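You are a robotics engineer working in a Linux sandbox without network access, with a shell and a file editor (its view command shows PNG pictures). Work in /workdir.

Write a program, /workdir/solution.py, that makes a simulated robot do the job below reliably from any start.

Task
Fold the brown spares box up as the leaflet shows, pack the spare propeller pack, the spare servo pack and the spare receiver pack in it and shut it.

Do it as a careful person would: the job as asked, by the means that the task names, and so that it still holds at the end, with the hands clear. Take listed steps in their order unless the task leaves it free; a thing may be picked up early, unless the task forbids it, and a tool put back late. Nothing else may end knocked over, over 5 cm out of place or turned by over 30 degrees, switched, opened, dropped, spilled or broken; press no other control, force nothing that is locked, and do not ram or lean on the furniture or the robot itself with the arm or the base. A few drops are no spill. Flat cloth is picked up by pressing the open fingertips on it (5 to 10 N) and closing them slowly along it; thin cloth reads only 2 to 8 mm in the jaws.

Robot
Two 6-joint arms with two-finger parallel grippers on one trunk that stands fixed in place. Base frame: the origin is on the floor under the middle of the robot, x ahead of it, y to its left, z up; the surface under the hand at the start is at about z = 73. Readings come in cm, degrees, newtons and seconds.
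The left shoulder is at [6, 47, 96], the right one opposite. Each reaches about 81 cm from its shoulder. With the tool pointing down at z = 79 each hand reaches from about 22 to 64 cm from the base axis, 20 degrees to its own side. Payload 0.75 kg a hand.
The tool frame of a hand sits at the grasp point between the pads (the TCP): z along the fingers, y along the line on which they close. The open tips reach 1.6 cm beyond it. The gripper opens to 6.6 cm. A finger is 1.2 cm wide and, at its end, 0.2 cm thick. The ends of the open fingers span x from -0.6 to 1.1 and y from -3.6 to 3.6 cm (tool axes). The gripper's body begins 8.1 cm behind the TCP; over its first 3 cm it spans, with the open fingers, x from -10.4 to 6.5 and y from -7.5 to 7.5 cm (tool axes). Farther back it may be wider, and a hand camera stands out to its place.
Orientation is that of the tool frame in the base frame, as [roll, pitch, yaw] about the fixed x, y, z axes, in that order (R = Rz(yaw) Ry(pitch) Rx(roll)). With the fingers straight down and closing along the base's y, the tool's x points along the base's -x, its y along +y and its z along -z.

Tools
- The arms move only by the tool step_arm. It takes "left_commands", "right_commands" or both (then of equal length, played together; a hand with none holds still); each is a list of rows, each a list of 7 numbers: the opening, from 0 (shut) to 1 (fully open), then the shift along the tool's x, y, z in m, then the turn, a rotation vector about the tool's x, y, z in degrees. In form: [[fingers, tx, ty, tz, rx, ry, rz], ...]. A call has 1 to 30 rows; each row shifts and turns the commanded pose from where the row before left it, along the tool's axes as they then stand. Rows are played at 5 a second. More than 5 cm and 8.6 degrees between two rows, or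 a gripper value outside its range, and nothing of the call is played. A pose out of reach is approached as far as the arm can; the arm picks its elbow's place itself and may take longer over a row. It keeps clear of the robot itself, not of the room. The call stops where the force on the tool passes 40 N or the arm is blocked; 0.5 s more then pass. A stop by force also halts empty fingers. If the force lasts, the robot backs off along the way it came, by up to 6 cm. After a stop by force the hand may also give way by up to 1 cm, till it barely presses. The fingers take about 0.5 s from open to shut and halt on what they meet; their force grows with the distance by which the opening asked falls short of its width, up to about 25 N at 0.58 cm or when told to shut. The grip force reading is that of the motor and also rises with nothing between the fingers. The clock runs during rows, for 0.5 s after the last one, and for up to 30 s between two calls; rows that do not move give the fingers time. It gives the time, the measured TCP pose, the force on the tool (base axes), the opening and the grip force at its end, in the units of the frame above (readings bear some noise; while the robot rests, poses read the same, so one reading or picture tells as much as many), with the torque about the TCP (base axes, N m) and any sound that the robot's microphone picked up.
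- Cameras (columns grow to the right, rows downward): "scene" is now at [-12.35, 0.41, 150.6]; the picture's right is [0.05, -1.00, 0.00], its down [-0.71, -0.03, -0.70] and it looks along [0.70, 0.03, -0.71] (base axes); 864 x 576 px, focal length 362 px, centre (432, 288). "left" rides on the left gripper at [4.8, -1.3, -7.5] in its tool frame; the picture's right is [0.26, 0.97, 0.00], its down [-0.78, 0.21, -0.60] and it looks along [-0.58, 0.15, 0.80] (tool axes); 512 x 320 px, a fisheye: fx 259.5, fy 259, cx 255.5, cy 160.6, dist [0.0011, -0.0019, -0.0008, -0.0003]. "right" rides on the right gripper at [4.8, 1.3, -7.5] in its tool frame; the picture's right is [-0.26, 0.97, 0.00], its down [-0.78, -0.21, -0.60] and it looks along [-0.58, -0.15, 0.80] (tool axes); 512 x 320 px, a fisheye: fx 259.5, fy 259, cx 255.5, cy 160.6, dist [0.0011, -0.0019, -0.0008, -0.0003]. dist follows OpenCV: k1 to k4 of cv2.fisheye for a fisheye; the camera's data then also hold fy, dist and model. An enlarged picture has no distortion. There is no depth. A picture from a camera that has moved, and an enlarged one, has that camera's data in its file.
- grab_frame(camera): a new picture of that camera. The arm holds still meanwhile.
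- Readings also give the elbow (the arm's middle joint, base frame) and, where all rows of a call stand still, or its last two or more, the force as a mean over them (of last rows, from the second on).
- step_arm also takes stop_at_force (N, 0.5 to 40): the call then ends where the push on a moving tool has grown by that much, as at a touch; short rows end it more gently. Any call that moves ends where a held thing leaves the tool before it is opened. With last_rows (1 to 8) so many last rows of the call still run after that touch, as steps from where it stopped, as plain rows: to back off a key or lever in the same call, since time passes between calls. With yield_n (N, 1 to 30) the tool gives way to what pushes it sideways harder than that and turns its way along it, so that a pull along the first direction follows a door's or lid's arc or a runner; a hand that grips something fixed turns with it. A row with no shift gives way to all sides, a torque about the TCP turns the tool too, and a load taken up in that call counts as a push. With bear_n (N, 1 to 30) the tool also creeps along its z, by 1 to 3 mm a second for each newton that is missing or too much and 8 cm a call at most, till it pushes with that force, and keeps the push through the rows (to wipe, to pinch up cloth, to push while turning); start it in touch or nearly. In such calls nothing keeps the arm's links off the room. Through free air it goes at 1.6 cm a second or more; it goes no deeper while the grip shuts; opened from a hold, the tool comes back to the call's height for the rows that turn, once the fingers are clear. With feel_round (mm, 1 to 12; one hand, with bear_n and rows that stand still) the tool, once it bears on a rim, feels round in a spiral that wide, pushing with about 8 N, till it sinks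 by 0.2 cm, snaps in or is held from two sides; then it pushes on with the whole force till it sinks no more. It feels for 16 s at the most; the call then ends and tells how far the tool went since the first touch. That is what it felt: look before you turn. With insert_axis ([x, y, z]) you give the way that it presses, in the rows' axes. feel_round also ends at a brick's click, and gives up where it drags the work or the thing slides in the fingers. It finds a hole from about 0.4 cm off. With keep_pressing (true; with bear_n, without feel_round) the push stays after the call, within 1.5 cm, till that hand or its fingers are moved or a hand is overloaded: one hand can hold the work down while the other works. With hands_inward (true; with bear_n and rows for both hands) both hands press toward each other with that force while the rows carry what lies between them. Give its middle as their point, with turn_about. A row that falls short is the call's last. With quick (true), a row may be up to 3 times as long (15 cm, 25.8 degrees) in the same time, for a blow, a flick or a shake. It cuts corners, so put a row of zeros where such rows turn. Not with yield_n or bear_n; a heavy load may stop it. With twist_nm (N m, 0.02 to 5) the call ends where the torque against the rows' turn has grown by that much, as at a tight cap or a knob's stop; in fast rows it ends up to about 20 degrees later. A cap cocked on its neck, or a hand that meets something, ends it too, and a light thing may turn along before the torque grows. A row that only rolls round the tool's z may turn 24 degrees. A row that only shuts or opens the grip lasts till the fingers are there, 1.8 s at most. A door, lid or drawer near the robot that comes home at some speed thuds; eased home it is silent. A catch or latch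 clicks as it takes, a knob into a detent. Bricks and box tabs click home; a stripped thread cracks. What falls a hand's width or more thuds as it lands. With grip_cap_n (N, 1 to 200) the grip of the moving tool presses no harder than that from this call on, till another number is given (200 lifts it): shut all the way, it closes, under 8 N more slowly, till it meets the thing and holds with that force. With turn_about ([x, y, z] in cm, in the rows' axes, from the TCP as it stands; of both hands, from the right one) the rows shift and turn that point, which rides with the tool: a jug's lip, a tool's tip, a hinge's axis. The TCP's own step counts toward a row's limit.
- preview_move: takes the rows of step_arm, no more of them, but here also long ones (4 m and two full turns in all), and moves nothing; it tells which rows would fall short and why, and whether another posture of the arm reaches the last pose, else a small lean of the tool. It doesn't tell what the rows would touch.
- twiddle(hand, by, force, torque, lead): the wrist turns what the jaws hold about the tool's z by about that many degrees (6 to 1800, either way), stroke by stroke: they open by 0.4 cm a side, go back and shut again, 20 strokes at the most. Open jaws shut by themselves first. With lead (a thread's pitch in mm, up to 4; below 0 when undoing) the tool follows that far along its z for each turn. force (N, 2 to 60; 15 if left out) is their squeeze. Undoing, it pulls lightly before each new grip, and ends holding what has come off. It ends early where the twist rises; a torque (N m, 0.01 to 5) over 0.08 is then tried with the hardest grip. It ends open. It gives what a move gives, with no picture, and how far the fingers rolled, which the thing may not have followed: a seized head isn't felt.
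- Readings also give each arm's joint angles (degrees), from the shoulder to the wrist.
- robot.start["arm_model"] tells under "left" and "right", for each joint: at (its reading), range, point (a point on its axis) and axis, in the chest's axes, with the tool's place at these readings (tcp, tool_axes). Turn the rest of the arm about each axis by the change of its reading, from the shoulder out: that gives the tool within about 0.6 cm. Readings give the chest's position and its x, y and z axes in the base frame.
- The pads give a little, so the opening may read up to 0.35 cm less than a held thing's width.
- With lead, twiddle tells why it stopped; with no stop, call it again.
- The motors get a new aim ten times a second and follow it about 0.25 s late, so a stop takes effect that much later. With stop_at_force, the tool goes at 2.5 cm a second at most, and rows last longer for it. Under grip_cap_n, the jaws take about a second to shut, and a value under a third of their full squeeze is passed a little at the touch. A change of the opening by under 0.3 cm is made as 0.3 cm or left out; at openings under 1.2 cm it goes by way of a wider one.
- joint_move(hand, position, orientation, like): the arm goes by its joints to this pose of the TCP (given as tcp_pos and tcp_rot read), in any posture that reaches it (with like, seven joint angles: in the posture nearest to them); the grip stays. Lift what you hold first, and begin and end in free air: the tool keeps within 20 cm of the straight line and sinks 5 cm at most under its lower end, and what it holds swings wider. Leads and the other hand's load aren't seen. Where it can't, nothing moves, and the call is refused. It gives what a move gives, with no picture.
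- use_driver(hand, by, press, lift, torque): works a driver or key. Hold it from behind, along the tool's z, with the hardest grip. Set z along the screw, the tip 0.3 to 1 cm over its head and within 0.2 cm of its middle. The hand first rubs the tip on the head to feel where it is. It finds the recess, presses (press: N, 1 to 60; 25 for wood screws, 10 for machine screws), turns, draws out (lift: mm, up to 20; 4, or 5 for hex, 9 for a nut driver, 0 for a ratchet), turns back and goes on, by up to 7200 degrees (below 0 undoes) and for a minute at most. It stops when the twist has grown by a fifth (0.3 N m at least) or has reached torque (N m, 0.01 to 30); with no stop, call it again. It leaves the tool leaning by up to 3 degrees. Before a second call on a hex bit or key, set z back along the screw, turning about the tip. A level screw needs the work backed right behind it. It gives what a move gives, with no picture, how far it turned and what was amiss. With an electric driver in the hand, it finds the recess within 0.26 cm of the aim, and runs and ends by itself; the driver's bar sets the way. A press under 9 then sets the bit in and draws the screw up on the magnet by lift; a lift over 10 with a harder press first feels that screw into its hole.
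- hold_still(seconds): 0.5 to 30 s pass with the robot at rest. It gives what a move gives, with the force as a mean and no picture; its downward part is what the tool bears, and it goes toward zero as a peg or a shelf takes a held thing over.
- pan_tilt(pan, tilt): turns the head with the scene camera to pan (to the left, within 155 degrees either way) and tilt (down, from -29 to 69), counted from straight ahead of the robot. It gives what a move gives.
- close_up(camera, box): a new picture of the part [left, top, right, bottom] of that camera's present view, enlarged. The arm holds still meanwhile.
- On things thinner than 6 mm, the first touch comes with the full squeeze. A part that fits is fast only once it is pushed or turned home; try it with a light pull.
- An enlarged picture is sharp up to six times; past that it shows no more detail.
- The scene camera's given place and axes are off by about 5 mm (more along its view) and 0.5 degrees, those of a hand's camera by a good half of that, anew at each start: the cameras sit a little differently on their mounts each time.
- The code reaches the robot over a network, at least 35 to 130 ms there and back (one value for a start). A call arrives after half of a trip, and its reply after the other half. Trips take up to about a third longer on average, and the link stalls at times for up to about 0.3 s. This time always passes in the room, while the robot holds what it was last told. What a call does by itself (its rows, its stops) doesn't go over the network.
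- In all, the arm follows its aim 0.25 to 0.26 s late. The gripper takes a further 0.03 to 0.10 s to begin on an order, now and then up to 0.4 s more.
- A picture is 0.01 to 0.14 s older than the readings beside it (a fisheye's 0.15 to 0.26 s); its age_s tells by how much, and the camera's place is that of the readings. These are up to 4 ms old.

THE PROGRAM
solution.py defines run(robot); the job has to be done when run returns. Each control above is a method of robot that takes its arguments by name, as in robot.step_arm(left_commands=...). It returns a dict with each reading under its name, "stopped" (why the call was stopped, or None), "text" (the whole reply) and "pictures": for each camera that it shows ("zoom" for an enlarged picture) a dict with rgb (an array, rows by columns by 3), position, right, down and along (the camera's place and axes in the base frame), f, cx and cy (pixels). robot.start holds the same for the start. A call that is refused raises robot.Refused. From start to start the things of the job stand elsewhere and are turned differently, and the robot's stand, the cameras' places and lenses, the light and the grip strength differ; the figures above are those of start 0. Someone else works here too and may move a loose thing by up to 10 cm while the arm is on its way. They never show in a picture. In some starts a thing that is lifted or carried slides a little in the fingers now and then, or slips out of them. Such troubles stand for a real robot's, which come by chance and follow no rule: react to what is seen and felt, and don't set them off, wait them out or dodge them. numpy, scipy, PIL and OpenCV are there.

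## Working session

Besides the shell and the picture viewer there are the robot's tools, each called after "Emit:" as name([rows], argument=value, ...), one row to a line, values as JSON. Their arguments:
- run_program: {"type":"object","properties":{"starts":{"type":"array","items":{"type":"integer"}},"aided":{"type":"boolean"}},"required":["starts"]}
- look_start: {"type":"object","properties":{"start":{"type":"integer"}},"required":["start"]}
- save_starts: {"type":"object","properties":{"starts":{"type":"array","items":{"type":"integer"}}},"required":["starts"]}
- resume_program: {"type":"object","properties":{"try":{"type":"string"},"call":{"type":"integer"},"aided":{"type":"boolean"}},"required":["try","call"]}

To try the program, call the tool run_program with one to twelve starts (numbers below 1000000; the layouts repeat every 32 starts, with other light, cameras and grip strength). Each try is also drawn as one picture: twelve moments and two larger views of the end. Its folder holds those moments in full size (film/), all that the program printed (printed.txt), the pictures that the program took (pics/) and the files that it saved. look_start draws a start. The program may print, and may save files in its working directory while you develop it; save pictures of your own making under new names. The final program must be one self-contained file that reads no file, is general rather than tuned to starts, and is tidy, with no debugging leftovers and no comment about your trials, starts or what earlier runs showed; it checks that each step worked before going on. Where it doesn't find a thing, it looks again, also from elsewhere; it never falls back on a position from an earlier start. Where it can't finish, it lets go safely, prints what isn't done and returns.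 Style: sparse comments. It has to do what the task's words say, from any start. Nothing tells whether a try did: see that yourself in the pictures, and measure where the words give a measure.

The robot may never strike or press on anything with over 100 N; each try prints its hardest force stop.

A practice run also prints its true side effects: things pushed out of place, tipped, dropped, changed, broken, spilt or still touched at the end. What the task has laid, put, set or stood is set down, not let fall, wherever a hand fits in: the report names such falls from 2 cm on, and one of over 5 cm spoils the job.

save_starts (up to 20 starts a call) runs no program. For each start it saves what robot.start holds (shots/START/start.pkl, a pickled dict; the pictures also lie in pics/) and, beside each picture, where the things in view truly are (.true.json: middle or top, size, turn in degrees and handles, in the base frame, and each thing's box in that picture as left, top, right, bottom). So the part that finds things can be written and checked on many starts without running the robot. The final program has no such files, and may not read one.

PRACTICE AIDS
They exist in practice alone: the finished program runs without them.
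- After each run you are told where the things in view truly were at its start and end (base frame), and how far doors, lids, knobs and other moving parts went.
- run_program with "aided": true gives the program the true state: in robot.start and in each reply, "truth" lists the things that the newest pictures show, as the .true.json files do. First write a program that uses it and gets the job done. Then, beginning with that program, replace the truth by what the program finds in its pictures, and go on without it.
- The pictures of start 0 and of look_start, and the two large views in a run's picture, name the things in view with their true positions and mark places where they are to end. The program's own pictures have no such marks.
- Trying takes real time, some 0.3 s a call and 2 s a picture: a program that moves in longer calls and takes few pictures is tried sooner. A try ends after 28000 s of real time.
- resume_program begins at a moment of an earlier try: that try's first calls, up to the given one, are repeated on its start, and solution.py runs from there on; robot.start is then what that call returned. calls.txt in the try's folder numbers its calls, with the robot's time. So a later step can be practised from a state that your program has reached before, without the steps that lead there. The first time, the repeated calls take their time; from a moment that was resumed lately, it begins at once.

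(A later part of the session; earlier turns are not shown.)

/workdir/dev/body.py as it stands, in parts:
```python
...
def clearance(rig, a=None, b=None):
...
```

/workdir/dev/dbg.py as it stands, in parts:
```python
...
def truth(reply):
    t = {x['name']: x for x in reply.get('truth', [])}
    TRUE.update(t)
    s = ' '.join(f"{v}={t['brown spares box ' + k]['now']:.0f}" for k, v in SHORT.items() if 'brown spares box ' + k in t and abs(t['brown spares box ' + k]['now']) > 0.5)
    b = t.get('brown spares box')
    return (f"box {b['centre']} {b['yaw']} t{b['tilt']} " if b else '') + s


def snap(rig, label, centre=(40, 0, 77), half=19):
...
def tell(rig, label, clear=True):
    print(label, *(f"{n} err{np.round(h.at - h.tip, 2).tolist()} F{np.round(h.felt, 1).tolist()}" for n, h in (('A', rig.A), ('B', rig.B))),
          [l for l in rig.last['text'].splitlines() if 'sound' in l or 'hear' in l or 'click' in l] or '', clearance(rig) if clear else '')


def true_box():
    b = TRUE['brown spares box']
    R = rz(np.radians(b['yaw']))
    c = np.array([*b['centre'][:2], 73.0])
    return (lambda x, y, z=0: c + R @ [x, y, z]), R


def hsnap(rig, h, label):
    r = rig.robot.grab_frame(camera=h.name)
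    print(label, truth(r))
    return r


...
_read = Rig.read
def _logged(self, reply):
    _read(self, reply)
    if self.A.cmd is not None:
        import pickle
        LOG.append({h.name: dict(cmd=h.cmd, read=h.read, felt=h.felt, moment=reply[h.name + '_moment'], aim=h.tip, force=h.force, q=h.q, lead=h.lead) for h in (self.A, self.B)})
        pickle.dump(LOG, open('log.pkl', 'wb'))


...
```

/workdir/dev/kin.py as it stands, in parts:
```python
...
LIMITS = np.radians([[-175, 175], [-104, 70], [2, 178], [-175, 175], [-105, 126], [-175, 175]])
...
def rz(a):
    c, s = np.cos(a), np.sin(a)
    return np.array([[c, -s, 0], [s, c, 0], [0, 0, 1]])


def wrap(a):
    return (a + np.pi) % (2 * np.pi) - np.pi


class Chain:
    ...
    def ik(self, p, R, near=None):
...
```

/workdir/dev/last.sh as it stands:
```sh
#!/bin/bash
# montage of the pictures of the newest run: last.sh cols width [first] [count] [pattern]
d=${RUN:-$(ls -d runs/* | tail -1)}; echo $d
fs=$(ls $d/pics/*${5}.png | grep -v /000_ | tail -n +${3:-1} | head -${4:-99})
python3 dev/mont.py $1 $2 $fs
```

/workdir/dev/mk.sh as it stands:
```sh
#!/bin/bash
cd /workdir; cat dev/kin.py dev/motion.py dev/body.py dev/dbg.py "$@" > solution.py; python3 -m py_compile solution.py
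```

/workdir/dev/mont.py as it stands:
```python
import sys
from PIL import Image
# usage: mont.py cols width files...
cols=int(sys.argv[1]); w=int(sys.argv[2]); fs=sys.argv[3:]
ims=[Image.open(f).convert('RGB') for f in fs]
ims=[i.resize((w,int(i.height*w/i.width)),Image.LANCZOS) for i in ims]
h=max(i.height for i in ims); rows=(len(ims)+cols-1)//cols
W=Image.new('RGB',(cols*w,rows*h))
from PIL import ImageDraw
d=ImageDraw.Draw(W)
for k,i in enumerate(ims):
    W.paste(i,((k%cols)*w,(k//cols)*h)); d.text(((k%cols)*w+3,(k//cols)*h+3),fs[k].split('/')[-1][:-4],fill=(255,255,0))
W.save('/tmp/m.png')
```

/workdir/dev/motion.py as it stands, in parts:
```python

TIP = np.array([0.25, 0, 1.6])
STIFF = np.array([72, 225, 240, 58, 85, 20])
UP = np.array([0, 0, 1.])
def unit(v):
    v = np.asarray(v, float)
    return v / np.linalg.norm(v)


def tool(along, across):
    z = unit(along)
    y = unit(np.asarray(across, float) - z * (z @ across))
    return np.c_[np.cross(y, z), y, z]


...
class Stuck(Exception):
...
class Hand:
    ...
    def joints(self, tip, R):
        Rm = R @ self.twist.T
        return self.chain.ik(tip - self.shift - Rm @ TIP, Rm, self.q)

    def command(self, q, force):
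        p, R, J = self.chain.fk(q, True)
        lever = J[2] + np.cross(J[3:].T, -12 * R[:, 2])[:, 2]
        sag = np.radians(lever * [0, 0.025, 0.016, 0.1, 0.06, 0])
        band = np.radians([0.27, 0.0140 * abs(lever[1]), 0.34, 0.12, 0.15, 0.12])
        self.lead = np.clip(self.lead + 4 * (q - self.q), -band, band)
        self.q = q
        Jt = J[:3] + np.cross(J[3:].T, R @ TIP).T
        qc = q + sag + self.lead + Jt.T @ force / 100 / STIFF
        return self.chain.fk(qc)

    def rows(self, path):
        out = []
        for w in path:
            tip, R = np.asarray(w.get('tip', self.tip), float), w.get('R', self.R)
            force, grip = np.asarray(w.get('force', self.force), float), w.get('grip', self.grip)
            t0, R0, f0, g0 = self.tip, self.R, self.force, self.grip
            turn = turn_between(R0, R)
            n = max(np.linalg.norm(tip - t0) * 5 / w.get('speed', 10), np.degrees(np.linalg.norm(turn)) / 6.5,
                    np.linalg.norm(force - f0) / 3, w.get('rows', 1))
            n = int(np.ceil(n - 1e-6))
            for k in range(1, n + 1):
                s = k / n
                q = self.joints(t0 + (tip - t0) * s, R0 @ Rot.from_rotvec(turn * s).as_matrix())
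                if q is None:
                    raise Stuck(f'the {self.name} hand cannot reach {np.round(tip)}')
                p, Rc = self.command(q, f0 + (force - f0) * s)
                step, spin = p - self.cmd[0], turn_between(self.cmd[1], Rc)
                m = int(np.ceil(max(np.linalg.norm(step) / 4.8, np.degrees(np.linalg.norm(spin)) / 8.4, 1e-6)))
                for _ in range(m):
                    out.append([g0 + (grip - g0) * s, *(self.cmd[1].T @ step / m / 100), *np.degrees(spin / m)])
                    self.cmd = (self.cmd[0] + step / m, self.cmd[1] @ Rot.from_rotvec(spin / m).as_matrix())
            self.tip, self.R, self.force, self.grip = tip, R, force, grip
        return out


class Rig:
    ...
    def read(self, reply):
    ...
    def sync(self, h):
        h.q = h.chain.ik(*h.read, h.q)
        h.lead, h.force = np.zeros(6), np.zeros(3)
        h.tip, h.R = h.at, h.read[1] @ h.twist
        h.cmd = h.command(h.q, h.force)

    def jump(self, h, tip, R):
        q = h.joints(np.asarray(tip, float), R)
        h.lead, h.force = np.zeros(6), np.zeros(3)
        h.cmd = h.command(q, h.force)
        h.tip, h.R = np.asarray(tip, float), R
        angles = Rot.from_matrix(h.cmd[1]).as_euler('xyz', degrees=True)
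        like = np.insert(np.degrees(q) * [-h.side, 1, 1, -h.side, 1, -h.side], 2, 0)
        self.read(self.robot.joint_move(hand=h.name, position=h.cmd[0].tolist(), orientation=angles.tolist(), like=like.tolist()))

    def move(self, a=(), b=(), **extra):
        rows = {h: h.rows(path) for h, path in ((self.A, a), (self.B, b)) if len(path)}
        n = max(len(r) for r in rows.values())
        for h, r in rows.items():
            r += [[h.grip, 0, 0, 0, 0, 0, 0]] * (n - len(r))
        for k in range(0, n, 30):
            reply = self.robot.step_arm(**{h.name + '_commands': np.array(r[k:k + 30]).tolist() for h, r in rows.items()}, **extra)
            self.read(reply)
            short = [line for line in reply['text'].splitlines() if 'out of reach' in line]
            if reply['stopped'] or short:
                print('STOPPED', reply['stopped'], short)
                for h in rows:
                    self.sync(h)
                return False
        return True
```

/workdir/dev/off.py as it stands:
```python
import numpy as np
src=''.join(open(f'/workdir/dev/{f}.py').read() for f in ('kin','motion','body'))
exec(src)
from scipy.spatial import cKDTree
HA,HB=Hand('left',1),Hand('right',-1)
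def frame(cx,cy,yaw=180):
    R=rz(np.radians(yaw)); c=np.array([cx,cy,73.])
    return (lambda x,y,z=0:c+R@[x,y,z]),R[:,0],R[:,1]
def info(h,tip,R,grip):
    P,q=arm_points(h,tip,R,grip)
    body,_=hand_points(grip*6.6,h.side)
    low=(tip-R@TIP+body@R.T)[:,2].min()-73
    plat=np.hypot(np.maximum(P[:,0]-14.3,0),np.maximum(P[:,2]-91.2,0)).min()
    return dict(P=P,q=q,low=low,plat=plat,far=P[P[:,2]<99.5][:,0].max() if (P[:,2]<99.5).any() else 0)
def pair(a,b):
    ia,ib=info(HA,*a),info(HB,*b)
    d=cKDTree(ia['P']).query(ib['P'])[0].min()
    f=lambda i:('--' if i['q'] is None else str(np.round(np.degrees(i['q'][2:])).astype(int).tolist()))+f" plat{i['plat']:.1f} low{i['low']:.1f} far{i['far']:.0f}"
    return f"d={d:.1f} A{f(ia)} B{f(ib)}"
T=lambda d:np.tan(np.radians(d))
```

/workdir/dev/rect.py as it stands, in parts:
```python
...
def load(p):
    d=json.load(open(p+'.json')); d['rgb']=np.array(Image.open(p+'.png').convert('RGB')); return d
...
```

```bash
cd /workdir; python3 - <<'E'
import pickle,numpy as np,glob
for r in ('015_start1','014_start1'):
  L=pickle.load(open(f'runs/{r}/log.pkl','rb'))
  for i,l in enumerate(L):
    k='right'
    print(r,i,f"cmd-read {np.round(l[k]['cmd'][0]-l[k]['read'][0],1)} F{np.round(l[k]['felt'])} ff{np.round(l[k]['force'])}")
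E
```

```text
015_start1 0 cmd-read [0.3 0.1 0.8] F[1. 1. 2.] ff[0. 0. 0.]
015_start1 1 cmd-read [-2.1 -2.2 -5.9] F[-5. -5. 34.] ff[ -0.  -0. -28.]
015_start1 2 cmd-read [-2.1 -2.2 -5.9] F[-6. -6. 34.] ff[ -0.  -0. -28.]
015_start1 3 cmd-read [-2.2 -2.2 -5.9] F[-3. -4. 36.] ff[ -0.  -0. -28.]
015_start1 4 cmd-read [-6.3 -0.1 -6.8] F[ 2. -7. 34.] ff[-10.  -1. -28.]
015_start1 5 cmd-read [-6.3 -0.2 -6.8] F[ 4. -5. 32.] ff[-10.  -1. -28.]
015_start1 6 cmd-read [-6.4 -0.2 -6.8] F[ 7. -3. 32.] ff[-10.  -1. -28.]
015_start1 7 cmd-read [-6.4 -0.2 -6.8] F[ 7. -3. 32.] ff[-10.  -1. -28.]
015_start1 8 cmd-read [-6.4 -0.2 -6.8] F[ 8. -2. 31.] ff[-10.  -1. -28.]
015_start1 9 cmd-read [-2.4 -2.2 -5.9] F[ 0. -2. 33.] ff[ -0.  -0. -28.]
015_start1 10 cmd-read [-2.4 -2.2 -5.9] F[-1. -2. 34.] ff[ -0.  -0. -28.]
015_start1 11 cmd-read [-4.4 -1.2 -6.3] F[ 7.  0. 34.] ff[ -5.  -0. -28.]
015_start1 12 cmd-read [-4.3 -1.2 -6.3] F[ 7.  0. 33.] ff[ -5.  -0. -28.]
015_start1 13 cmd-read [-4.3 -1.2 -6.3] F[ 6.  1. 34.] ff[ -5.  -0. -28.]
015_start1 14 cmd-read [-4.3 -1.2 -6.3] F[ 6.  0. 33.] ff[ -5.  -0. -28.]
015_start1 15 cmd-read [-4.3 -1.2 -6.3] F[ 6.  0. 33.] ff[ -5.  -0. -28.]
015_start1 16 cmd-read [-4.3 -1.2 -6.3] F[ 6.  0. 33.] ff[ -5.  -0. -28.]
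015_start1 17 cmd-read [-4.3 -1.2 -6.3] F[ 6.  0. 32.] ff[ -5.  -0. -28.]
015_start1 18 cmd-read [-4.3 -1.2 -6.3] F[ 6.  0. 32.] ff[ -5.  -0. -28.]
015_start1 19 cmd-read [-2.3 -2.2 -5.9] F[-3. -3. 33.] ff[ -0.  -0. -28.]
014_start1 0 cmd-read [0.3 0.1 0.8] F[1. 1. 2.] ff[0. 0. 0.]
014_start1 1 cmd-read [-1.8 -1.9 -5.2] F[-5. -6. 32.] ff[ -0.  -0. -25.]
014_start1 2 cmd-read [-1.8 -1.9 -5.2] F[-4. -6. 34.] ff[ -0.  -0. -25.]
014_start1 3 cmd-read [-1.8 -1.9 -5.2] F[-5. -6. 33.] ff[ -0.  -0. -25.]
014_start1 4 cmd-read [-4.8 -0.4 -5.8] F[ 2. -4. 29.] ff[ -7.  -1. -25.]
014_start1 5 cmd-read [-4.8 -0.4 -5.8] F[ 2. -4. 29.] ff[ -7.  -1. -25.]
014_start1 6 cmd-read [-4.8 -0.4 -5.8] F[ 4. -2. 29.] ff[ -7.  -1. -25.]
014_start1 7 cmd-read [-4.9 -0.4 -5.8] F[ 4. -2. 28.] ff[ -7.  -1. -25.]
014_start1 8 cmd-read [-4.9 -0.4 -5.8] F[ 2. -6. 32.] ff[ -7.  -1. -25.]
014_start1 9 cmd-read [-4.9 -0.4 -5.8] F[ 2. -6. 32.] ff[ -7.  -1. -25.]
014_start1 10 cmd-read [-4.9 -0.4 -5.8] F[ 2. -6. 32.] ff[ -7.  -1. -25.]
014_start1 11 cmd-read [-4.9 -0.4 -5.8] F[ 2. -6. 32.] ff[ -7.  -1. -25.]
014_start1 12 cmd-read [-4.9 -0.5 -5.8] F[ 2. -5. 32.] ff[ -7.  -1. -25.]
014_start1 13 cmd-read [-1.9 -2.  -5.2] F[-4. -4. 32.] ff[ -0.  -0. -25.]
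```

```bash
cd /workdir
python3 - <<'E'
s=open('/workdir/dev/motion.py').read()
s=s.replace("""        rows = {h: h.rows(path) for h, path in ((self.A, a), (self.B, b)) if len(path)}
""","""        rows = {h: h.rows(path) for h, path in ((self.A, a), (self.B, b)) if len(path) or h.force.any()}
""")
open('/workdir/dev/motion.py','w').write(s)
s=open('/workdir/dev/dbg.py').read()
s=s.replace("""    _read(self, reply)
""","""    _read(self, reply)
    odd = [l for l in reply['text'].splitlines() if not l.startswith(('time_s', 'left', 'right', 'chest', 'head pan'))]
    if odd and self.A.cmd is not None:
        print('  >>', *odd)
""")
open('/workdir/dev/dbg.py','w').write(s)
E
cat > dev/tray.py <<'E'


def tan(d):
    return np.tan(np.radians(d))


def sincos(d):
    return np.sin(np.radians(d)), np.cos(np.radians(d))


def frame():
    P, Rb = true_box()
    return P, Rb[:, 0], Rb[:, 1]


def drag(rig, goal, yaw):
    A, B = rig.A, rig.B
    P, Rb = true_box()
    G = rz(np.radians(yaw))
    spots = {A: (0, -4), B: (0, 20)}
    for h, s in ((B, -1), (A, 1)):
        rig.jump(h, P(*spots[h], 10), tool(G[:, 1] * s * tan(20) - UP, G[:, 0]))
    rig.move(*[[dict(tip=P(*spots[h], 1.5), grip=0), dict(tip=P(*spots[h], .3), speed=3), dict(force=-7 * UP), dict(rows=2)] for h in (A, B)])
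    n = int(np.linalg.norm(P(0, 0)[:2] - goal) + abs(wrap(np.radians(yaw) - np.arctan2(Rb[1, 0], Rb[0, 0]))) * 20) + 2
    to = {h: np.array([*goal, 73.3]) + G @ [*spots[h], 0] for h in (A, B)}
    rig.move(*[[dict(tip=to[h], force=-7 * UP + 4.5 * unit(to[h] - h.tip), rows=1 + n), dict(rows=2)] for h in (A, B)])
    rig.move(*[[dict(force=0 * UP), dict(tip=h.tip + 10 * UP)] for h in (A, B)])
    snap(rig, 'dragged')


PIN = 23


def side(rig, s):
    A, B = rig.A, rig.B
    P, ex, ey = frame()
    out = ex * s
    RB = tool(-ey * .9 - UP, ex)
    RA = tool(-out * tan(12) + ey * tan(15) - UP, ex)
    y, L, H = -1.5, 4.75, 17
    off = -RA[:, 1] * s * 3.3
    rig.jump(A, P(14.8 * s, y, 10) + off, RA)
    rig.jump(B, P(s, 2, 8), RB)
    rig.move([dict(tip=P(14.8 * s, y, 1.5) + off, grip=1), dict(tip=P(14.8 * s, y, 0) + off, speed=3), dict(force=-3 * UP), dict(rows=2)],
             [dict(tip=P(s, 2, 1.5), grip=0), dict(tip=P(s, 2, .5), speed=3), dict(force=-PIN * UP), dict(rows=2)])
    tell(rig, 'press')
    za = (A.at - off)[2] - 73
    rig.move([dict(tip=P(13.4 * s, y, za) + off, force=-2 * UP, speed=3), dict(force=-H * out, rows=5), dict(rows=2)], [dict(rows=3), dict(force=-PIN * UP + 0.5 * H * out, rows=5)])
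    x0 = (A.at - off - P(0, 0)) @ out
    print('za', za, 'x0', x0)

    def state(label):
        hsnap(rig, A, f'{label} F={A.felt.round().tolist()} z={(A.at - off)[2] - 73 - za:.2f} x={(A.at - off - P(0, 0)) @ out:.2f}')

    def arc(a):
        sn, cs = sincos(a)
        return dict(tip=P(s * (x0 - L * (1 - cs)), y, za + L * sn) + off, force=-H * out + UP * min(a / 12, 1) * ((7 - H * sn) / cs + 4), speed=3)
    rig.move([arc(a) for a in (6, 12, 18, 23, 27)] + [dict(rows=1)])
    state('a27')
    rig.move([dict(force=0 * UP), dict(tip=P(14.6 * s, y, 2.2) + off, speed=5), dict(tip=P(14.4 * s, y, za + .1) + off, speed=4)], [dict(force=-PIN * UP + 4 * out)])
    state('free')

    def arc2(a):
        sn, cs = sincos(a)
        z = np.interp(a, [10, 45, 75, 105], [0.1, 2.3, 3.5, 3.7])
        x = L * cs - (L * sn - z) * tan(12) if a < 78 else z * cs / sn
        return dict(tip=P(s * (x0 + .3 - L + x), y, za + z) + off, force=-out * 10 + UP * np.interp(a, [10, 45], [6, 1]), speed=3)
    for angles in ((10, 20, 30), (45, 60), (75, 90), (100,), (105,)):
        rig.move([arc2(a) for a in angles] + [dict(rows=1)])
        state(f'b{angles[-1]}')
    print(clearance(rig))
    rig.move([dict(force=0 * UP), dict(tip=P(10.5 * s, y, 4.2) + off, speed=4), dict(tip=P(10.5 * s, y - 2, 11) + off)], [dict(force=-PIN * UP)])
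    rig.move([], [dict(force=0 * UP), dict(tip=B.tip + 9 * UP + 3 * ey)])
    snap(rig, 'free')


def pin(rig, h, tip, R, force):
    rig.jump(h, tip + 10 * UP, R)
    path = [dict(tip=tip + 1.2 * UP, grip=0), dict(tip=tip, speed=3), dict(force=-force * UP), dict(rows=2)]
    rig.move(*((path, []) if h is rig.A else ([], path)))


def front_ears(rig):
    A, B = rig.A, rig.B
    P, ex, ey = frame()
    pin(rig, B, P(0, 3, .5), tool(-ey * .9 - UP, ex), PIN)
    RA = tool(ey * tan(18) - UP, ex)
    for s in (1, -1):
        def arc(a, z=3):
            sn, cs = sincos(a)
            return P(s * (8.65 - 4 * sn + 1 * cs), -8.81 - 4 * cs - np.interp(a, [0, 90], [1, .6]) * sn, z)
        rig.jump(A, arc(-20, 10), RA)
        rig.move([dict(grip=0), dict(tip=arc(-20))] + [dict(tip=arc(a), speed=5) for a in range(0, 91, 15)] + [dict(tip=arc(105), force=2 * ey), dict(rows=2)])
        tell(rig, 'ear'); hsnap(rig, A, 'ear')
        rig.move([dict(tip=arc(75), force=0 * UP, speed=5), dict(tip=arc(70, 10))])
        hsnap(rig, A, 'ear free')
    rig.move([], [dict(force=0 * UP), dict(tip=B.tip + 9 * UP + 3 * ey)])
    snap(rig, 'ears')


def run(robot):
    rig = Rig(robot)
    truth(robot.start)
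    drag(rig, (43.5, 6), 180)
    side(rig, 1)
    drag(rig, (39, 6), 180)
    side(rig, -1)
    front_ears(rig)
E
dev/mk.sh dev/tray.py
```

```text
(no output)
```

Emit:
run_program(starts=[1], aided=true)

```text
start 1: the program ran to its end; ended at 109 s after 68 calls; force stops 1, the hardest at 43 N; side effects: none; picture: runs/019_start1/film.png
truly, at the start (base frame, cm): brown spares box middle [43.8, 7.8, 73.1], turned -174.0 degrees; spare propeller pack middle [42.7, -34.8, 73.9], turned -165.0 degrees; brown spares box inside top [43.8, 7.6, 73.3], turned -174.0 degrees; spare servo pack middle [37.0, 32.9, 74.0], turned 39.0 degrees; spare receiver pack middle [47.3, 41.4, 74.0], turned 45.0 degrees; brown spares box inner wall middle [42.1, 24.6, 73.1], turned to 0.0 degrees (shut 90.0, open 0.0); brown spares box wall top middle [42.4, 22.0, 73.1], turned to -0.0 degrees (shut 90.0, open 0.0); brown spares box front wall middle [42.6, 19.3, 73.1], turned to -0.0 degrees (shut 90.0, open 0.0); brown spares box left front ear middle [53.6, 20.6, 73.1], turned to -0.0 degrees (shut 90.0, open 0.0); brown spares box right front ear middle [31.7, 18.4, 73.1], turned to -0.0 degrees (shut 90.0, open 0.0); brown spares box right back ear middle [34.0, -4.7, 73.1], turned to 0.0 degrees (shut 90.0, open 0.0); brown spares box left side middle [54.8, 8.9, 73.1], turned to 0.0 degrees (shut 90.0, open 0.0); brown spares box right side middle [32.8, 6.7, 73.1], turned to 0.0 degrees (shut 90.0, open 0.0); brown spares box right lid wing middle [36.1, -15.9, 73.1], turned to 0.0 degrees (shut 90.0, open 0.0); brown spares box back wall middle [44.9, -3.7, 73.1], turned to -0.0 degrees (shut 90.0, open 0.0); brown spares box lid middle [46.0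, -14.6, 73.1], turned to 0.0 degrees (shut 90.0, open 0.0)
truly, at the end (base frame, cm): brown spares box middle [38.9, 6.4, 73.1], turned -178.0 degrees; spare propeller pack middle [42.7, -34.8, 73.9], turned -165.0 degrees; brown spares box inside top [38.9, 6.2, 73.3], turned -178.0 degrees; spare servo pack middle [37.0, 32.9, 74.0], turned 39.0 degrees; spare receiver pack middle [47.3, 41.4, 74.0], turned 45.0 degrees; brown spares box back wall middle [39.3, -5.2, 73.1], turned to -0.0 degrees (shut 90.0, open 0.0); brown spares box front wall middle [38.5, 17.9, 73.2], turned to 0.2 degrees (shut 90.0, open 0.0); brown spares box wall top middle [38.4, 20.6, 73.2], turned to -0.0 degrees (shut 90.0, open 0.0); brown spares box left front ear middle [49.4, 18.5, 73.2], turned to 0.0 degrees (shut 90.0, open 0.0); brown spares box inner wall middle [38.3, 23.2, 73.2], turned to -0.0 degrees (shut 90.0, open 0.0); brown spares box right back ear middle [28.4, -5.5, 73.3], turned to 0.2 degrees (shut 90.0, open 0.0); brown spares box left back ear middle [50.3, -4.7, 73.2], turned to 0.8 degrees (shut 90.0, open 0.0); brown spares box right side middle [27.9, 5.9, 73.3], turned to 4.5 degrees (shut 90.0, open 0.0); brown spares box left side middle [49.9, 6.8, 73.2], turned to 0.1 degrees (shut 90.0, open 0.0); brown spares box lid middle [39.8, -16.1, 73.1], turned to -0.0 degrees (shut 90.0, open 0.0); brown spares box right front ear middle [27.5, 17.7, 73.3], turned to 0.0 degrees (shut 90.0, open 0.0)
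truly, parts that move: brown spares box inner wall turns from 90 (shut) to 0 (open) degrees: 0 at the start, 0 to 0 on the way, -0 at the end; brown spares box wall top turns from 90 (shut) to 0 (open) degrees: -0 at the start, -0 to -0 on the way, -0 at the end; brown spares box front wall turns from 90 (shut) to 0 (open) degrees: -0 at the start, -0 to 0.2 on the way, 0.2 at the end; brown spares box left front ear turns from 90 (shut) to 0 (open) degrees: -0 at the start, -0 to -0 on the way, 0 at the end; brown spares box right front ear turns from 90 (shut) to 0 (open) degrees: -0 at the start, -0 to -0 on the way, 0 at the end; brown spares box right back ear turns from 90 (shut) to 0 (open) degrees: 0 at the start, 0 to 0.2 on the way, 0.2 at the end; brown spares box left side turns from 90 (shut) to 0 (open) degrees: 0 at the start, -0.1 to 0.2 on the way, 0.1 at the end; brown spares box right side turns from 90 (shut) to 0 (open) degrees: 0 at the start, 0 to 21.2 on the way, 4.5 at the end
he shoulder); short by 0.6 cm and 0.0 degrees)']
press A err[0.0, 0.0, 0.0] F[-14.0, 9.7, 3.9] B err[0.0, 0.0, 0.0] F[-4.9, -6.6, 11.7]  hands 5.4 plat 16.2 15.7 q [29, -19, 81, -119] [76, 61, 32, -91]
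za 1.4323893908023138 x0 10.393206317559468
a27 F=[7.0, -5.0, -3.0] z=0.36 x=4.43 box [39.9, 6.3, 73.1] -179.0 t0 rs=4 lbe=1
free F=[-9.0, 7.0, 7.0] z=-0.89 x=13.83 box [40.0, 6.3, 73.1] -179.0 t0 rs=4 lbe=1
  >> stops so far: 1, the hardest at 43 N stopped in row 3 (right hand): the force on the tool passed its limit at 43 N (the readings are from after the stop); the commanded pose is now the measured one
STOPPED stopped in row 3 (right hand): the force on the tool passed its limit at 43 N (the readings are from after the stop); the commanded pose is now the measured one []
b30 F=[-9.0, 5.0, 2.0] z=-0.54 x=13.79 box [40.1, 6.4, 73.1] -179.0 t0 rs=4 lbe=1
  >> stops so far: 1, the hardest at 43 N
b60 F=[8.0, -6.0, -3.0] z=1.97 x=5.01 box [38.8, 6.2, 73.2] -178.0 t0 rs=4 lbe=1
  >> stops so far: 1, the hardest at 43 N
b90 F=[7.0, -6.0, -3.0] z=2.60 x=3.18 box [38.8, 6.2, 73.2] -178.0 t0 rs=4 lbe=1
  >> stops so far: 1, the hardest at 43 N
b100 F=[7.0, -6.0, -2.0] z=2.61 x=2.50 box [38.8, 6.2, 73.2] -178.0 t0 rs=4 lbe=1
  >> stops so far: 1, the hardest at 43 N
b105 F=[6.0, -5.0, -4.0] z=2.58 x=2.16 box [38.8, 6.2, 73.2] -178.0 t0 rs=4 lbe=1
hands 0.2 plat 20.8 15.7 q [73, -22, 62, -119] [76, 61, 32, -92]
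  >> stops so far: 1, the hardest at 43 N
  >> stops so far: 1, the hardest at 43 N
free box [38.8, 6.2, 73.2] -178.0 t0 rs=4 lbe=1
  >> stops so far: 1, the hardest at 43 N
  >> stops so far: 1, the hardest at 43 N
  >> stops so far: 1, the hardest at 43 N
  >> stops so far: 1, the hardest at 43 N
ear A err[-0.35, -0.16, 0.19] F[-3.0, 3.4, 1.6] B err[-0.08, 0.31, 0.26] F[-4.1, -6.3, 30.6]  hands 8.0 plat 12.0 15.5 q [114, -27, 28, -112] [82, 65, 31, -98]
ear box [38.9, 6.4, 73.1] -178.0 t0 rs=4 lbe=1
  >> stops so far: 1, the hardest at 43 N
ear free box [38.9, 6.4, 73.1] -178.0 t0 rs=4 lbe=1
  >> stops so far: 1, the hardest at 43 N
  >> stops so far: 1, the hardest at 43 N
ear A err[-0.4, -0.43, 0.14] F[-4.1, 3.8, 1.4] B err[-0.07, 0.33, 0.26] F[-3.4, -5.8, 30.7]  hands 8.2 plat 21.0 15.5 q [96, -23, 39, -110] [82, 65, 31, -98]
ear box [38.9, 6.4, 73.1] -178.0 t0 rs=4 lbe=1
  >> stops so far: 1, the hardest at 43 N
ear free box [38.9, 6.4, 73.1] -178.0 t0 rs=4 lbe=1
  >> stops so far: 1, the hardest at 43 N
ears box [38.9, 6.4, 73.1] -178.0 t0 rs=4 lbe=1
```

```bash
cd /workdir; head -22 runs/019_start1/printed.txt | cut -c1-330; dev/last.sh 4 400 1 8
```

```text
dragged box [44.0, 6.0, 73.2] -179.0 t0 
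press A err[0.1, -0.08, 0.36] F[-1.3, 4.6, 12.6] B err[-0.09, 0.41, 0.3] F[-3.3, -4.4, 28.8]  hands 5.0 plat 8.2 16.1 q [107, 6, 20, -155] [70, 57, 36, -89]
za 0.36421331130458157 x0 12.694151296994654
a27 F=[-22.0, 5.0, -2.0] z=1.73 x=12.33 box [44.4, 6.2, 73.1] -179.0 t0 rs=21
free F=[-1.0, 2.0, 3.0] z=0.23 x=14.32 box [44.4, 6.2, 73.1] -179.0 t0 rs=5
b30 F=[-1.0, -0.0, -3.0] z=2.43 x=9.36 box [44.4, 6.2, 73.1] -179.0 t0 rs=4
b60 F=[-1.0, 0.0, -2.0] z=3.55 x=7.61 box [44.4, 6.2, 73.1] -179.0 t0 rs=4
b90 F=[-4.0, 5.0, 2.0] z=4.37 x=5.41 box [44.4, 6.2, 73.1] -179.0 t0 rs=4
b100 F=[-4.0, 4.0, 2.0] z=4.33 x=4.85 box [44.4, 6.2, 73.1] -179.0 t0 rs=4
b105 F=[-4.0, 5.0, 2.0] z=4.42 x=4.46 box [44.4, 6.2, 73.1] -179.0 t0 rs=4
hands 0.2 plat 15.8 16.1 q [96, -1, 31, -141] [70, 57, 36, -89]
free box [44.3, 6.2, 73.1] -179.0 t0 rs=4
dragged box [39.9, 6.1, 73.1] -180.0 t0 rs=4
STOPPED None ['left hand out of reach, approached as far as the arm can: row 8 (row 8: joint 2 at its end (1 is at the shoulder); short by 0.6 cm and 0.0 degrees)']
press A err[0.0, 0.0, 0.0] F[-14.0, 9.7, 3.9] B err[0.0, 0.0, 0.0] F[-4.9, -6.6, 11.7]  hands 5.4 plat 16.2 15.7 q [29, -19, 81, -119] [76, 61, 32, -91]
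za 1.4323893908023138 x0 10.393206317559468
a27 F=[7.0, -5.0, -3.0] z=0.36 x=4.43 box [39.9, 6.3, 73.1] -179.0 t0 rs=4 lbe=1
free F=[-9.0, 7.0, 7.0] z=-0.89 x=13.83 box [40.0, 6.3, 73.1] -179.0 t0 rs=4 lbe=1
  >> stops so far: 1, the hardest at 43 N stopped in row 3 (right hand): the force on the tool passed its limit at 43 N (the readings are from after the stop); the commanded pose is now the measured one
STOPPED stopped in row 3 (right hand): the force on the tool passed its limit at 43 N (the readings are from after the stop); the commanded pose is now the measured one []
b30 F=[-9.0, 5.0, 2.0] z=-0.54 x=13.79 box [40.1, 6.4, 73.1] -179.0 t0 rs=4 lbe=1
  >> stops so far: 1, the hardest at 43 N
runs/019_start1
```

View /tmp/m.png

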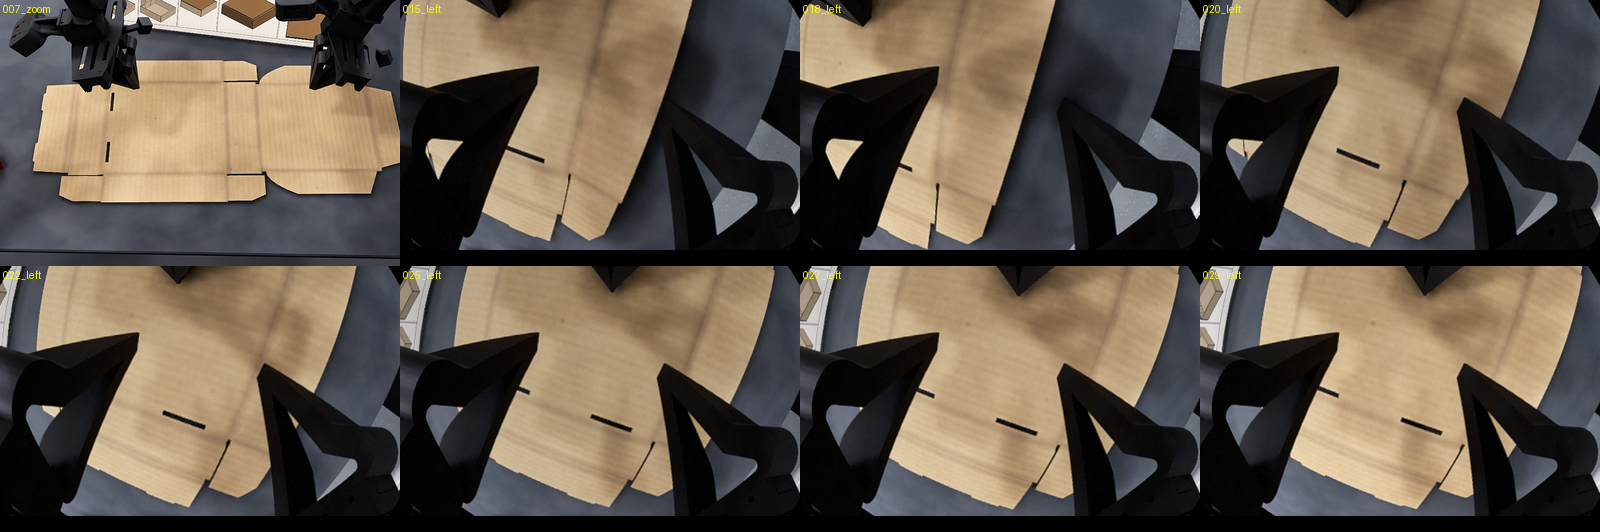

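```bash
cd /workdir; python3 - <<'E'
import json,numpy as np
for s in range(32):
    T={}
    for c in ('scene','left','right'):
        t=json.load(open(f'shots/{s}/pics/000_{c}.true.json'))
        t=t if isinstance(t,list) else t.get('things',t)
        T.update({x['name']:x for x in t})
    l=T.get('leaflet'); b=T['brown spares box']
    if s==0: print(l, list(T))
    f=lambda n:(lambda p:f"({p['centre'][0]:.0f},{p['centre'][1]:.0f},{p['yaw']:.0f})")(T[n]) if n in T else '?'
    print(s,'box',f('brown spares box'),'leaf',f('leaflet'),'P',f('spare propeller pack'),'S',f('spare servo pack'),'R',f('spare receiver pack'))
E
cat > /tmp/s1.py <<'E'
exec(open('/workdir/dev/off.py').read())
for name,s,cx in (('near',1,43.5),('far',-1,38.5)):
  P,ex,ey=frame(cx,6)
  out=ex*s
  for be in (12,20):
   for py in (-1,1):
    RB=tool(-ey*.9-UP,ex)
    RA=tool(-out*T(12)+ey*T(be)-UP,ex)
    off=-RA[:,1]*s*3.3
    r=[]
    for x,z in ((14.6,0),(12.6,2.6),(7.4,3.7)):
        r.append(pair((P(x*s,-5,z)+off,RA,1),(P(0,py,.3),RB,0)))
    q=HA.chain.ik(P(14.6*s,-5,0)+off-RA@TIP,RA)
    print(name,be,py,'q1',round(np.degrees(q[1])),r[0],'|',r[1][:6],r[2][:6])
E
python3 /tmp/s1.py
```

```text
None ['brown spares box', 'spare propeller pack', 'brown spares box inside', 'spare servo pack', 'spare receiver pack', 'brown spares box right front ear', 'brown spares box right back ear', 'brown spares box right side', 'brown spares box inner wall', 'brown spares box right lid wing', 'brown spares box wall top', 'brown spares box back wall', 'brown spares box front wall', 'brown spares box lid', 'brown spares box left back ear', 'brown spares box left front ear']
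0 box (49,5,174) leaf ? P (37,-32,152) S (36,39,-114) R (63,34,33)
1 box (44,8,-174) leaf ? P (43,-35,-165) S (37,33,39) R (47,41,45)
2 box (38,6,-179) leaf ? P (46,-38,-42) S (48,33,152) R (59,33,-3)
3 box (46,-3,170) leaf ? P (38,-45,-85) S (35,31,-88) R (63,29,-71)
4 box (43,-6,-162) leaf ? P (31,-31,-58) S (32,24,156) R (49,22,-69)
5 box (47,8,153) leaf ? P (55,-30,85) S (44,38,-170) R (34,28,25)
6 box (43,7,164) leaf ? P (47,-45,-28) S (67,30,92) R (46,32,8)
7 box (44,7,161) leaf ? P (54,-32,141) S (31,34,143) R (47,38,-49)
8 box (51,1,-178) leaf ? P (41,-41,21) S (45,27,97) R (58,34,79)
9 box (40,3,-161) leaf ? P (35,-37,-148) S (36,32,-163) R (45,29,-12)
10 box (36,17,-178) leaf ? P (37,-31,-150) S (32,43,57) R (53,39,140)
11 box (41,14,-170) leaf ? P (38,-30,26) S (36,43,11) R (53,42,148)
12 box (40,4,-171) leaf ? P (30,-36,-48) S (32,29,-126) R (32,39,62)
13 box (46,6,173) leaf ? P (41,-38,-62) S (38,33,-78) R (56,36,129)
14 box (42,15,-179) leaf ? P (38,-25,-24) S (43,44,52) R (56,39,-160)
15 box (41,14,-172) leaf ? P (51,-26,-162) S (57,34,95) R (45,44,141)
16 box (48,16,164) leaf ? P (44,-27,56) S (44,45,-53) R (61,40,44)
17 box (35,-2,-172) leaf ? P (55,-49,-14) S (28,23,-120) R (50,26,-169)
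18 box (43,0,148) leaf ? P (48,-40,47) S (36,32,-169) R (62,34,5)
19 box (34,-3,-150) leaf ? P (47,-44,129) S (35,30,-36) R (45,24,-137)
20 box (45,5,166) leaf ? P (51,-38,-56) S (36,28,153) R (65,22,151)
21 box (39,-5,171) leaf ? P (45,-45,-157) S (32,32,8) R (35,22,-11)
22 box (48,0,-173) leaf ? P (38,-39,112) S (34,28,169) R (66,24,19)
23 box (42,7,-160) leaf (72,11,-91) P (34,-36,116) S (29,29,113) R (55,26,97)
24 box (44,-2,179) leaf ? P (38,-46,17) S (65,18,20) R (51,24,-116)
25 box (46,2,169) leaf ? P (46,-41,168) S (52,27,-49) R (35,25,-122)
26 box (44,6,-178) leaf ? P (33,-39,3) S (27,7,-95) R (43,34,86)
27 box (42,9,148) leaf ? P (60,-25,85) S (44,35,141) R (58,31,-86)
28 box (44,-8,4) leaf ? P (42,-42,112) S (43,34,-15) R (30,31,178)
29 box (41,6,151) leaf ? P (34,-36,-61) S (30,26,106) R (57,28,-168)
30 box (36,7,-176) leaf ? P (41,-38,-43) S (38,33,-127) R (56,32,-105)
31 box (40,5,-175) leaf ? P (54,-38,55) S (55,29,151) R (65,28,158)
near 12 -1 q1 31 d=5.4 A[113, 9, 19, -154] plat8.0 low7.2 far38 B[61, 51, 36, -80] plat14.5 low2.2 far51 | d=4.1  d=1.2 
near 12 1 q1 31 d=7.0 A[113, 9, 19, -154] plat8.0 low7.2 far38 B[67, 54, 35, -85] plat15.6 low2.2 far51 | d=5.9  d=1.9 
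near 20 -1 q1 30 d=6.5 A[119, -18, 9, -127] plat8.1 low6.5 far38 B[61, 51, 36, -80] plat14.5 low2.2 far51 | d=5.6  d=1.5 
near 20 1 q1 30 d=8.1 A[119, -18, 9, -127] plat8.1 low6.5 far38 B[67, 54, 35, -85] plat15.6 low2.2 far51 | d=7.1  d=3.1 
far 12 -1 q1 62 d=6.0 A[48, -17, 74, -116] plat17.7 low7.2 far60 B[74, 59, 30, -87] plat14.1 low2.2 far46 | d=4.1  d=3.5 
far 12 1 q1 62 d=7.5 A[48, -17, 74, -116] plat17.7 low7.2 far60 B[79, 64, 29, -93] plat14.6 low2.2 far46 | d=5.9  d=4.1 
far 20 -1 q1 59 d=7.4 A[57, -25, 66, -108] plat18.9 low6.5 far60 B[74, 59, 30, -87] plat14.1 low2.2 far46 | d=5.6  d=3.8 
far 20 1 q1 59 d=9.0 A[57, -25, 66, -108] plat18.9 low6.5 far60 B[79, 64, 29, -93] plat14.6 low2.2 far46 | d=7.3  d=4.6 
```

```bash
cd /workdir; python3 - <<'E'
s=open('/workdir/dev/motion.py').read()
s=s.replace("""            force, grip = np.asarray(w.get('force', self.force), float), w.get('grip', self.grip)
""","""            force, grip = np.asarray(w.get('force', self.force), float), w.get('grip', self.grip)
            tip = tip - R[:, 1] * w.get('finger', 0) * JAW * grip
""")
s=s.replace("TIP = np.array([0.25, 0, 1.6])\n","TIP, JAW = np.array([0.25, 0, 1.6]), 3.3\n")
s=s.replace("""    def command(self, q, force):""","""    def finger(self, which):
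        return self.at + self.R[:, 1] * which * self.gap / 2

    def command(self, q, force):""")
s=s.replace("""        qc = q + sag + self.lead + Jt.T @ force / 100 / STIFF
""","""        qc = q + sag + self.lead + Jt.T @ force / 100 / STIFF
        if (qc < LIMITS[:, 0]).any() or (qc > LIMITS[:, 1]).any():
            raise Stuck(f'the {self.name} arm is at the end of a joint {np.degrees(qc).round()}')
""")
s=s.replace("""                print('STOPPED', reply['stopped'], short)
                for h in rows:
                    self.sync(h)
                return False
        return True""","""                raise Stuck(reply['stopped'] or short[0])

    def go(self, h, path, other=(), **extra):
        self.move(*((path, other) if h is self.A else (other, path)), **extra)""")
s=s.replace("""    def jump(self, h, tip, R):
        q = h.joints(np.asarray(tip, float), R)
""","""    def jump(self, h, tip, R, finger=0):
        tip = tip - R[:, 1] * finger * JAW
        q = h.joints(np.asarray(tip, float), R)
        if q is None:
            raise Stuck(f'the {h.name} hand cannot reach {np.round(tip)}')
        h.q = q
""")
open('/workdir/dev/motion.py','w').write(s)
s=open('/workdir/dev/dbg.py').read()
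s=s.replace("'chest', 'head pan')","'chest', 'head pan', 'stops so far')")
open('/workdir/dev/dbg.py','w').write(s)
s=open('/workdir/dev/tray.py').read()
a=s.index('def side('); b=s.index('def pin(')
s=s[:a]+'''def side(rig, s):
    A, B = rig.A, rig.B
    P, ex, ey = frame()
    out = ex * s
    RB = tool(-ey * .9 - UP, ex)
    RA = tool(-out * tan(12) + ey * tan(12 if s > 0 else 20) - UP, ex)
    y, L, H = -4.5, 4.75, 17

    def at(x, z, **more):
        return dict(tip=P(s * x, y, z), finger=s, **more)

    def where():
        p = A.finger(s) - P(0, 0)
        return p @ out, p[2]

    def state(label):
        hsnap(rig, A, f'{label} F={A.felt.round().tolist()} x={where()[0]:.2f} z={where()[1] - za:.2f}')
    rig.jump(A, P(14.8 * s, y, 10), RA, s)
    rig.jump(B, P(s, -.5, 8), RB)
    rig.move([dict(grip=1), at(14.8, 1.5), at(14.8, 0, speed=3), dict(force=-3 * UP), dict(rows=2)],
             [dict(tip=P(s, -.5, 1.5), grip=0), dict(tip=P(s, -.5, .5), speed=3), dict(force=-PIN * UP), dict(rows=2)])
    tell(rig, 'press')
    za = where()[1]
    rig.move([at(13.4, za, force=-2 * UP, speed=3), dict(force=-H * out, rows=5), dict(rows=2)], [dict(rows=3), dict(force=-PIN * UP + 0.55 * H * out, rows=5)])
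    x0 = where()[0]
    state(f'push za={za:.2f}')

    def arc(a):
        sn, cs = sincos(min(a, 30))
        return at(x0 - L * (1 - cs), za + L * sincos(a)[0], force=-H * out + UP * min(a / 12, 1) * ((7 - H * sn) / cs + 4), speed=3)
    aim = 23
    rig.move([arc(a) for a in (6, 12, 18, aim)] + [dict(rows=1)])
    for _ in range(5):
        state(f'a{aim:.0f}')
        angle = np.degrees(np.arcsin(np.clip((where()[1] - za) / L, -1, 1)))
        if angle > 27:
            break
        aim += max(2.5, 0.6 * (29 - angle))
        rig.move([arc(aim), dict(rows=1)])
    rig.move([dict(force=0 * UP), at(14.6, 2.4, speed=5), at(14.4, za, speed=4), dict(force=-2 * UP)], [dict(force=-PIN * UP + 4 * out)])
    state('free')

    def arc2(a):
        sn, cs = sincos(a)
        z = np.interp(a, [15, 45, 75, 105], [0, 2.0, 3.3, 3.6])
        x = L * cs - (L * sn - z) * tan(12) if a < 78 else z * cs / sn
        return at(x0 + .3 - L + x, za + z, grip=np.interp(a, [60, 90], [1, .5]), force=-out * np.interp(a, [15, 45], [12, 10]) + UP * np.interp(a, [15, 25, 45], [0, 5, 1]), speed=3)
    rig.move([at(13.3, za, speed=3)])
    for angles in ((15,), (22, 30), (45, 60), (75, 90), (98,), (105,)):
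        rig.move([arc2(a) for a in angles] + [dict(rows=1)])
        state(f'b{angles[-1]}')
    print(clearance(rig))
    rig.move([dict(force=0 * UP), at(10.2, 4.2, speed=4), at(10.2, 11)], [dict(force=-PIN * UP)])
    rig.move([], [dict(force=0 * UP), dict(tip=B.tip + 9 * UP + 3 * ey)])
    snap(rig, 'free')


'''+s[b:]
s=s.replace("drag(rig, (39, 6), 180)","drag(rig, (38, 6), 180)")
open('/workdir/dev/tray.py','w').write(s)
E
dev/mk.sh dev/tray.py
```

```text
(no output)
```

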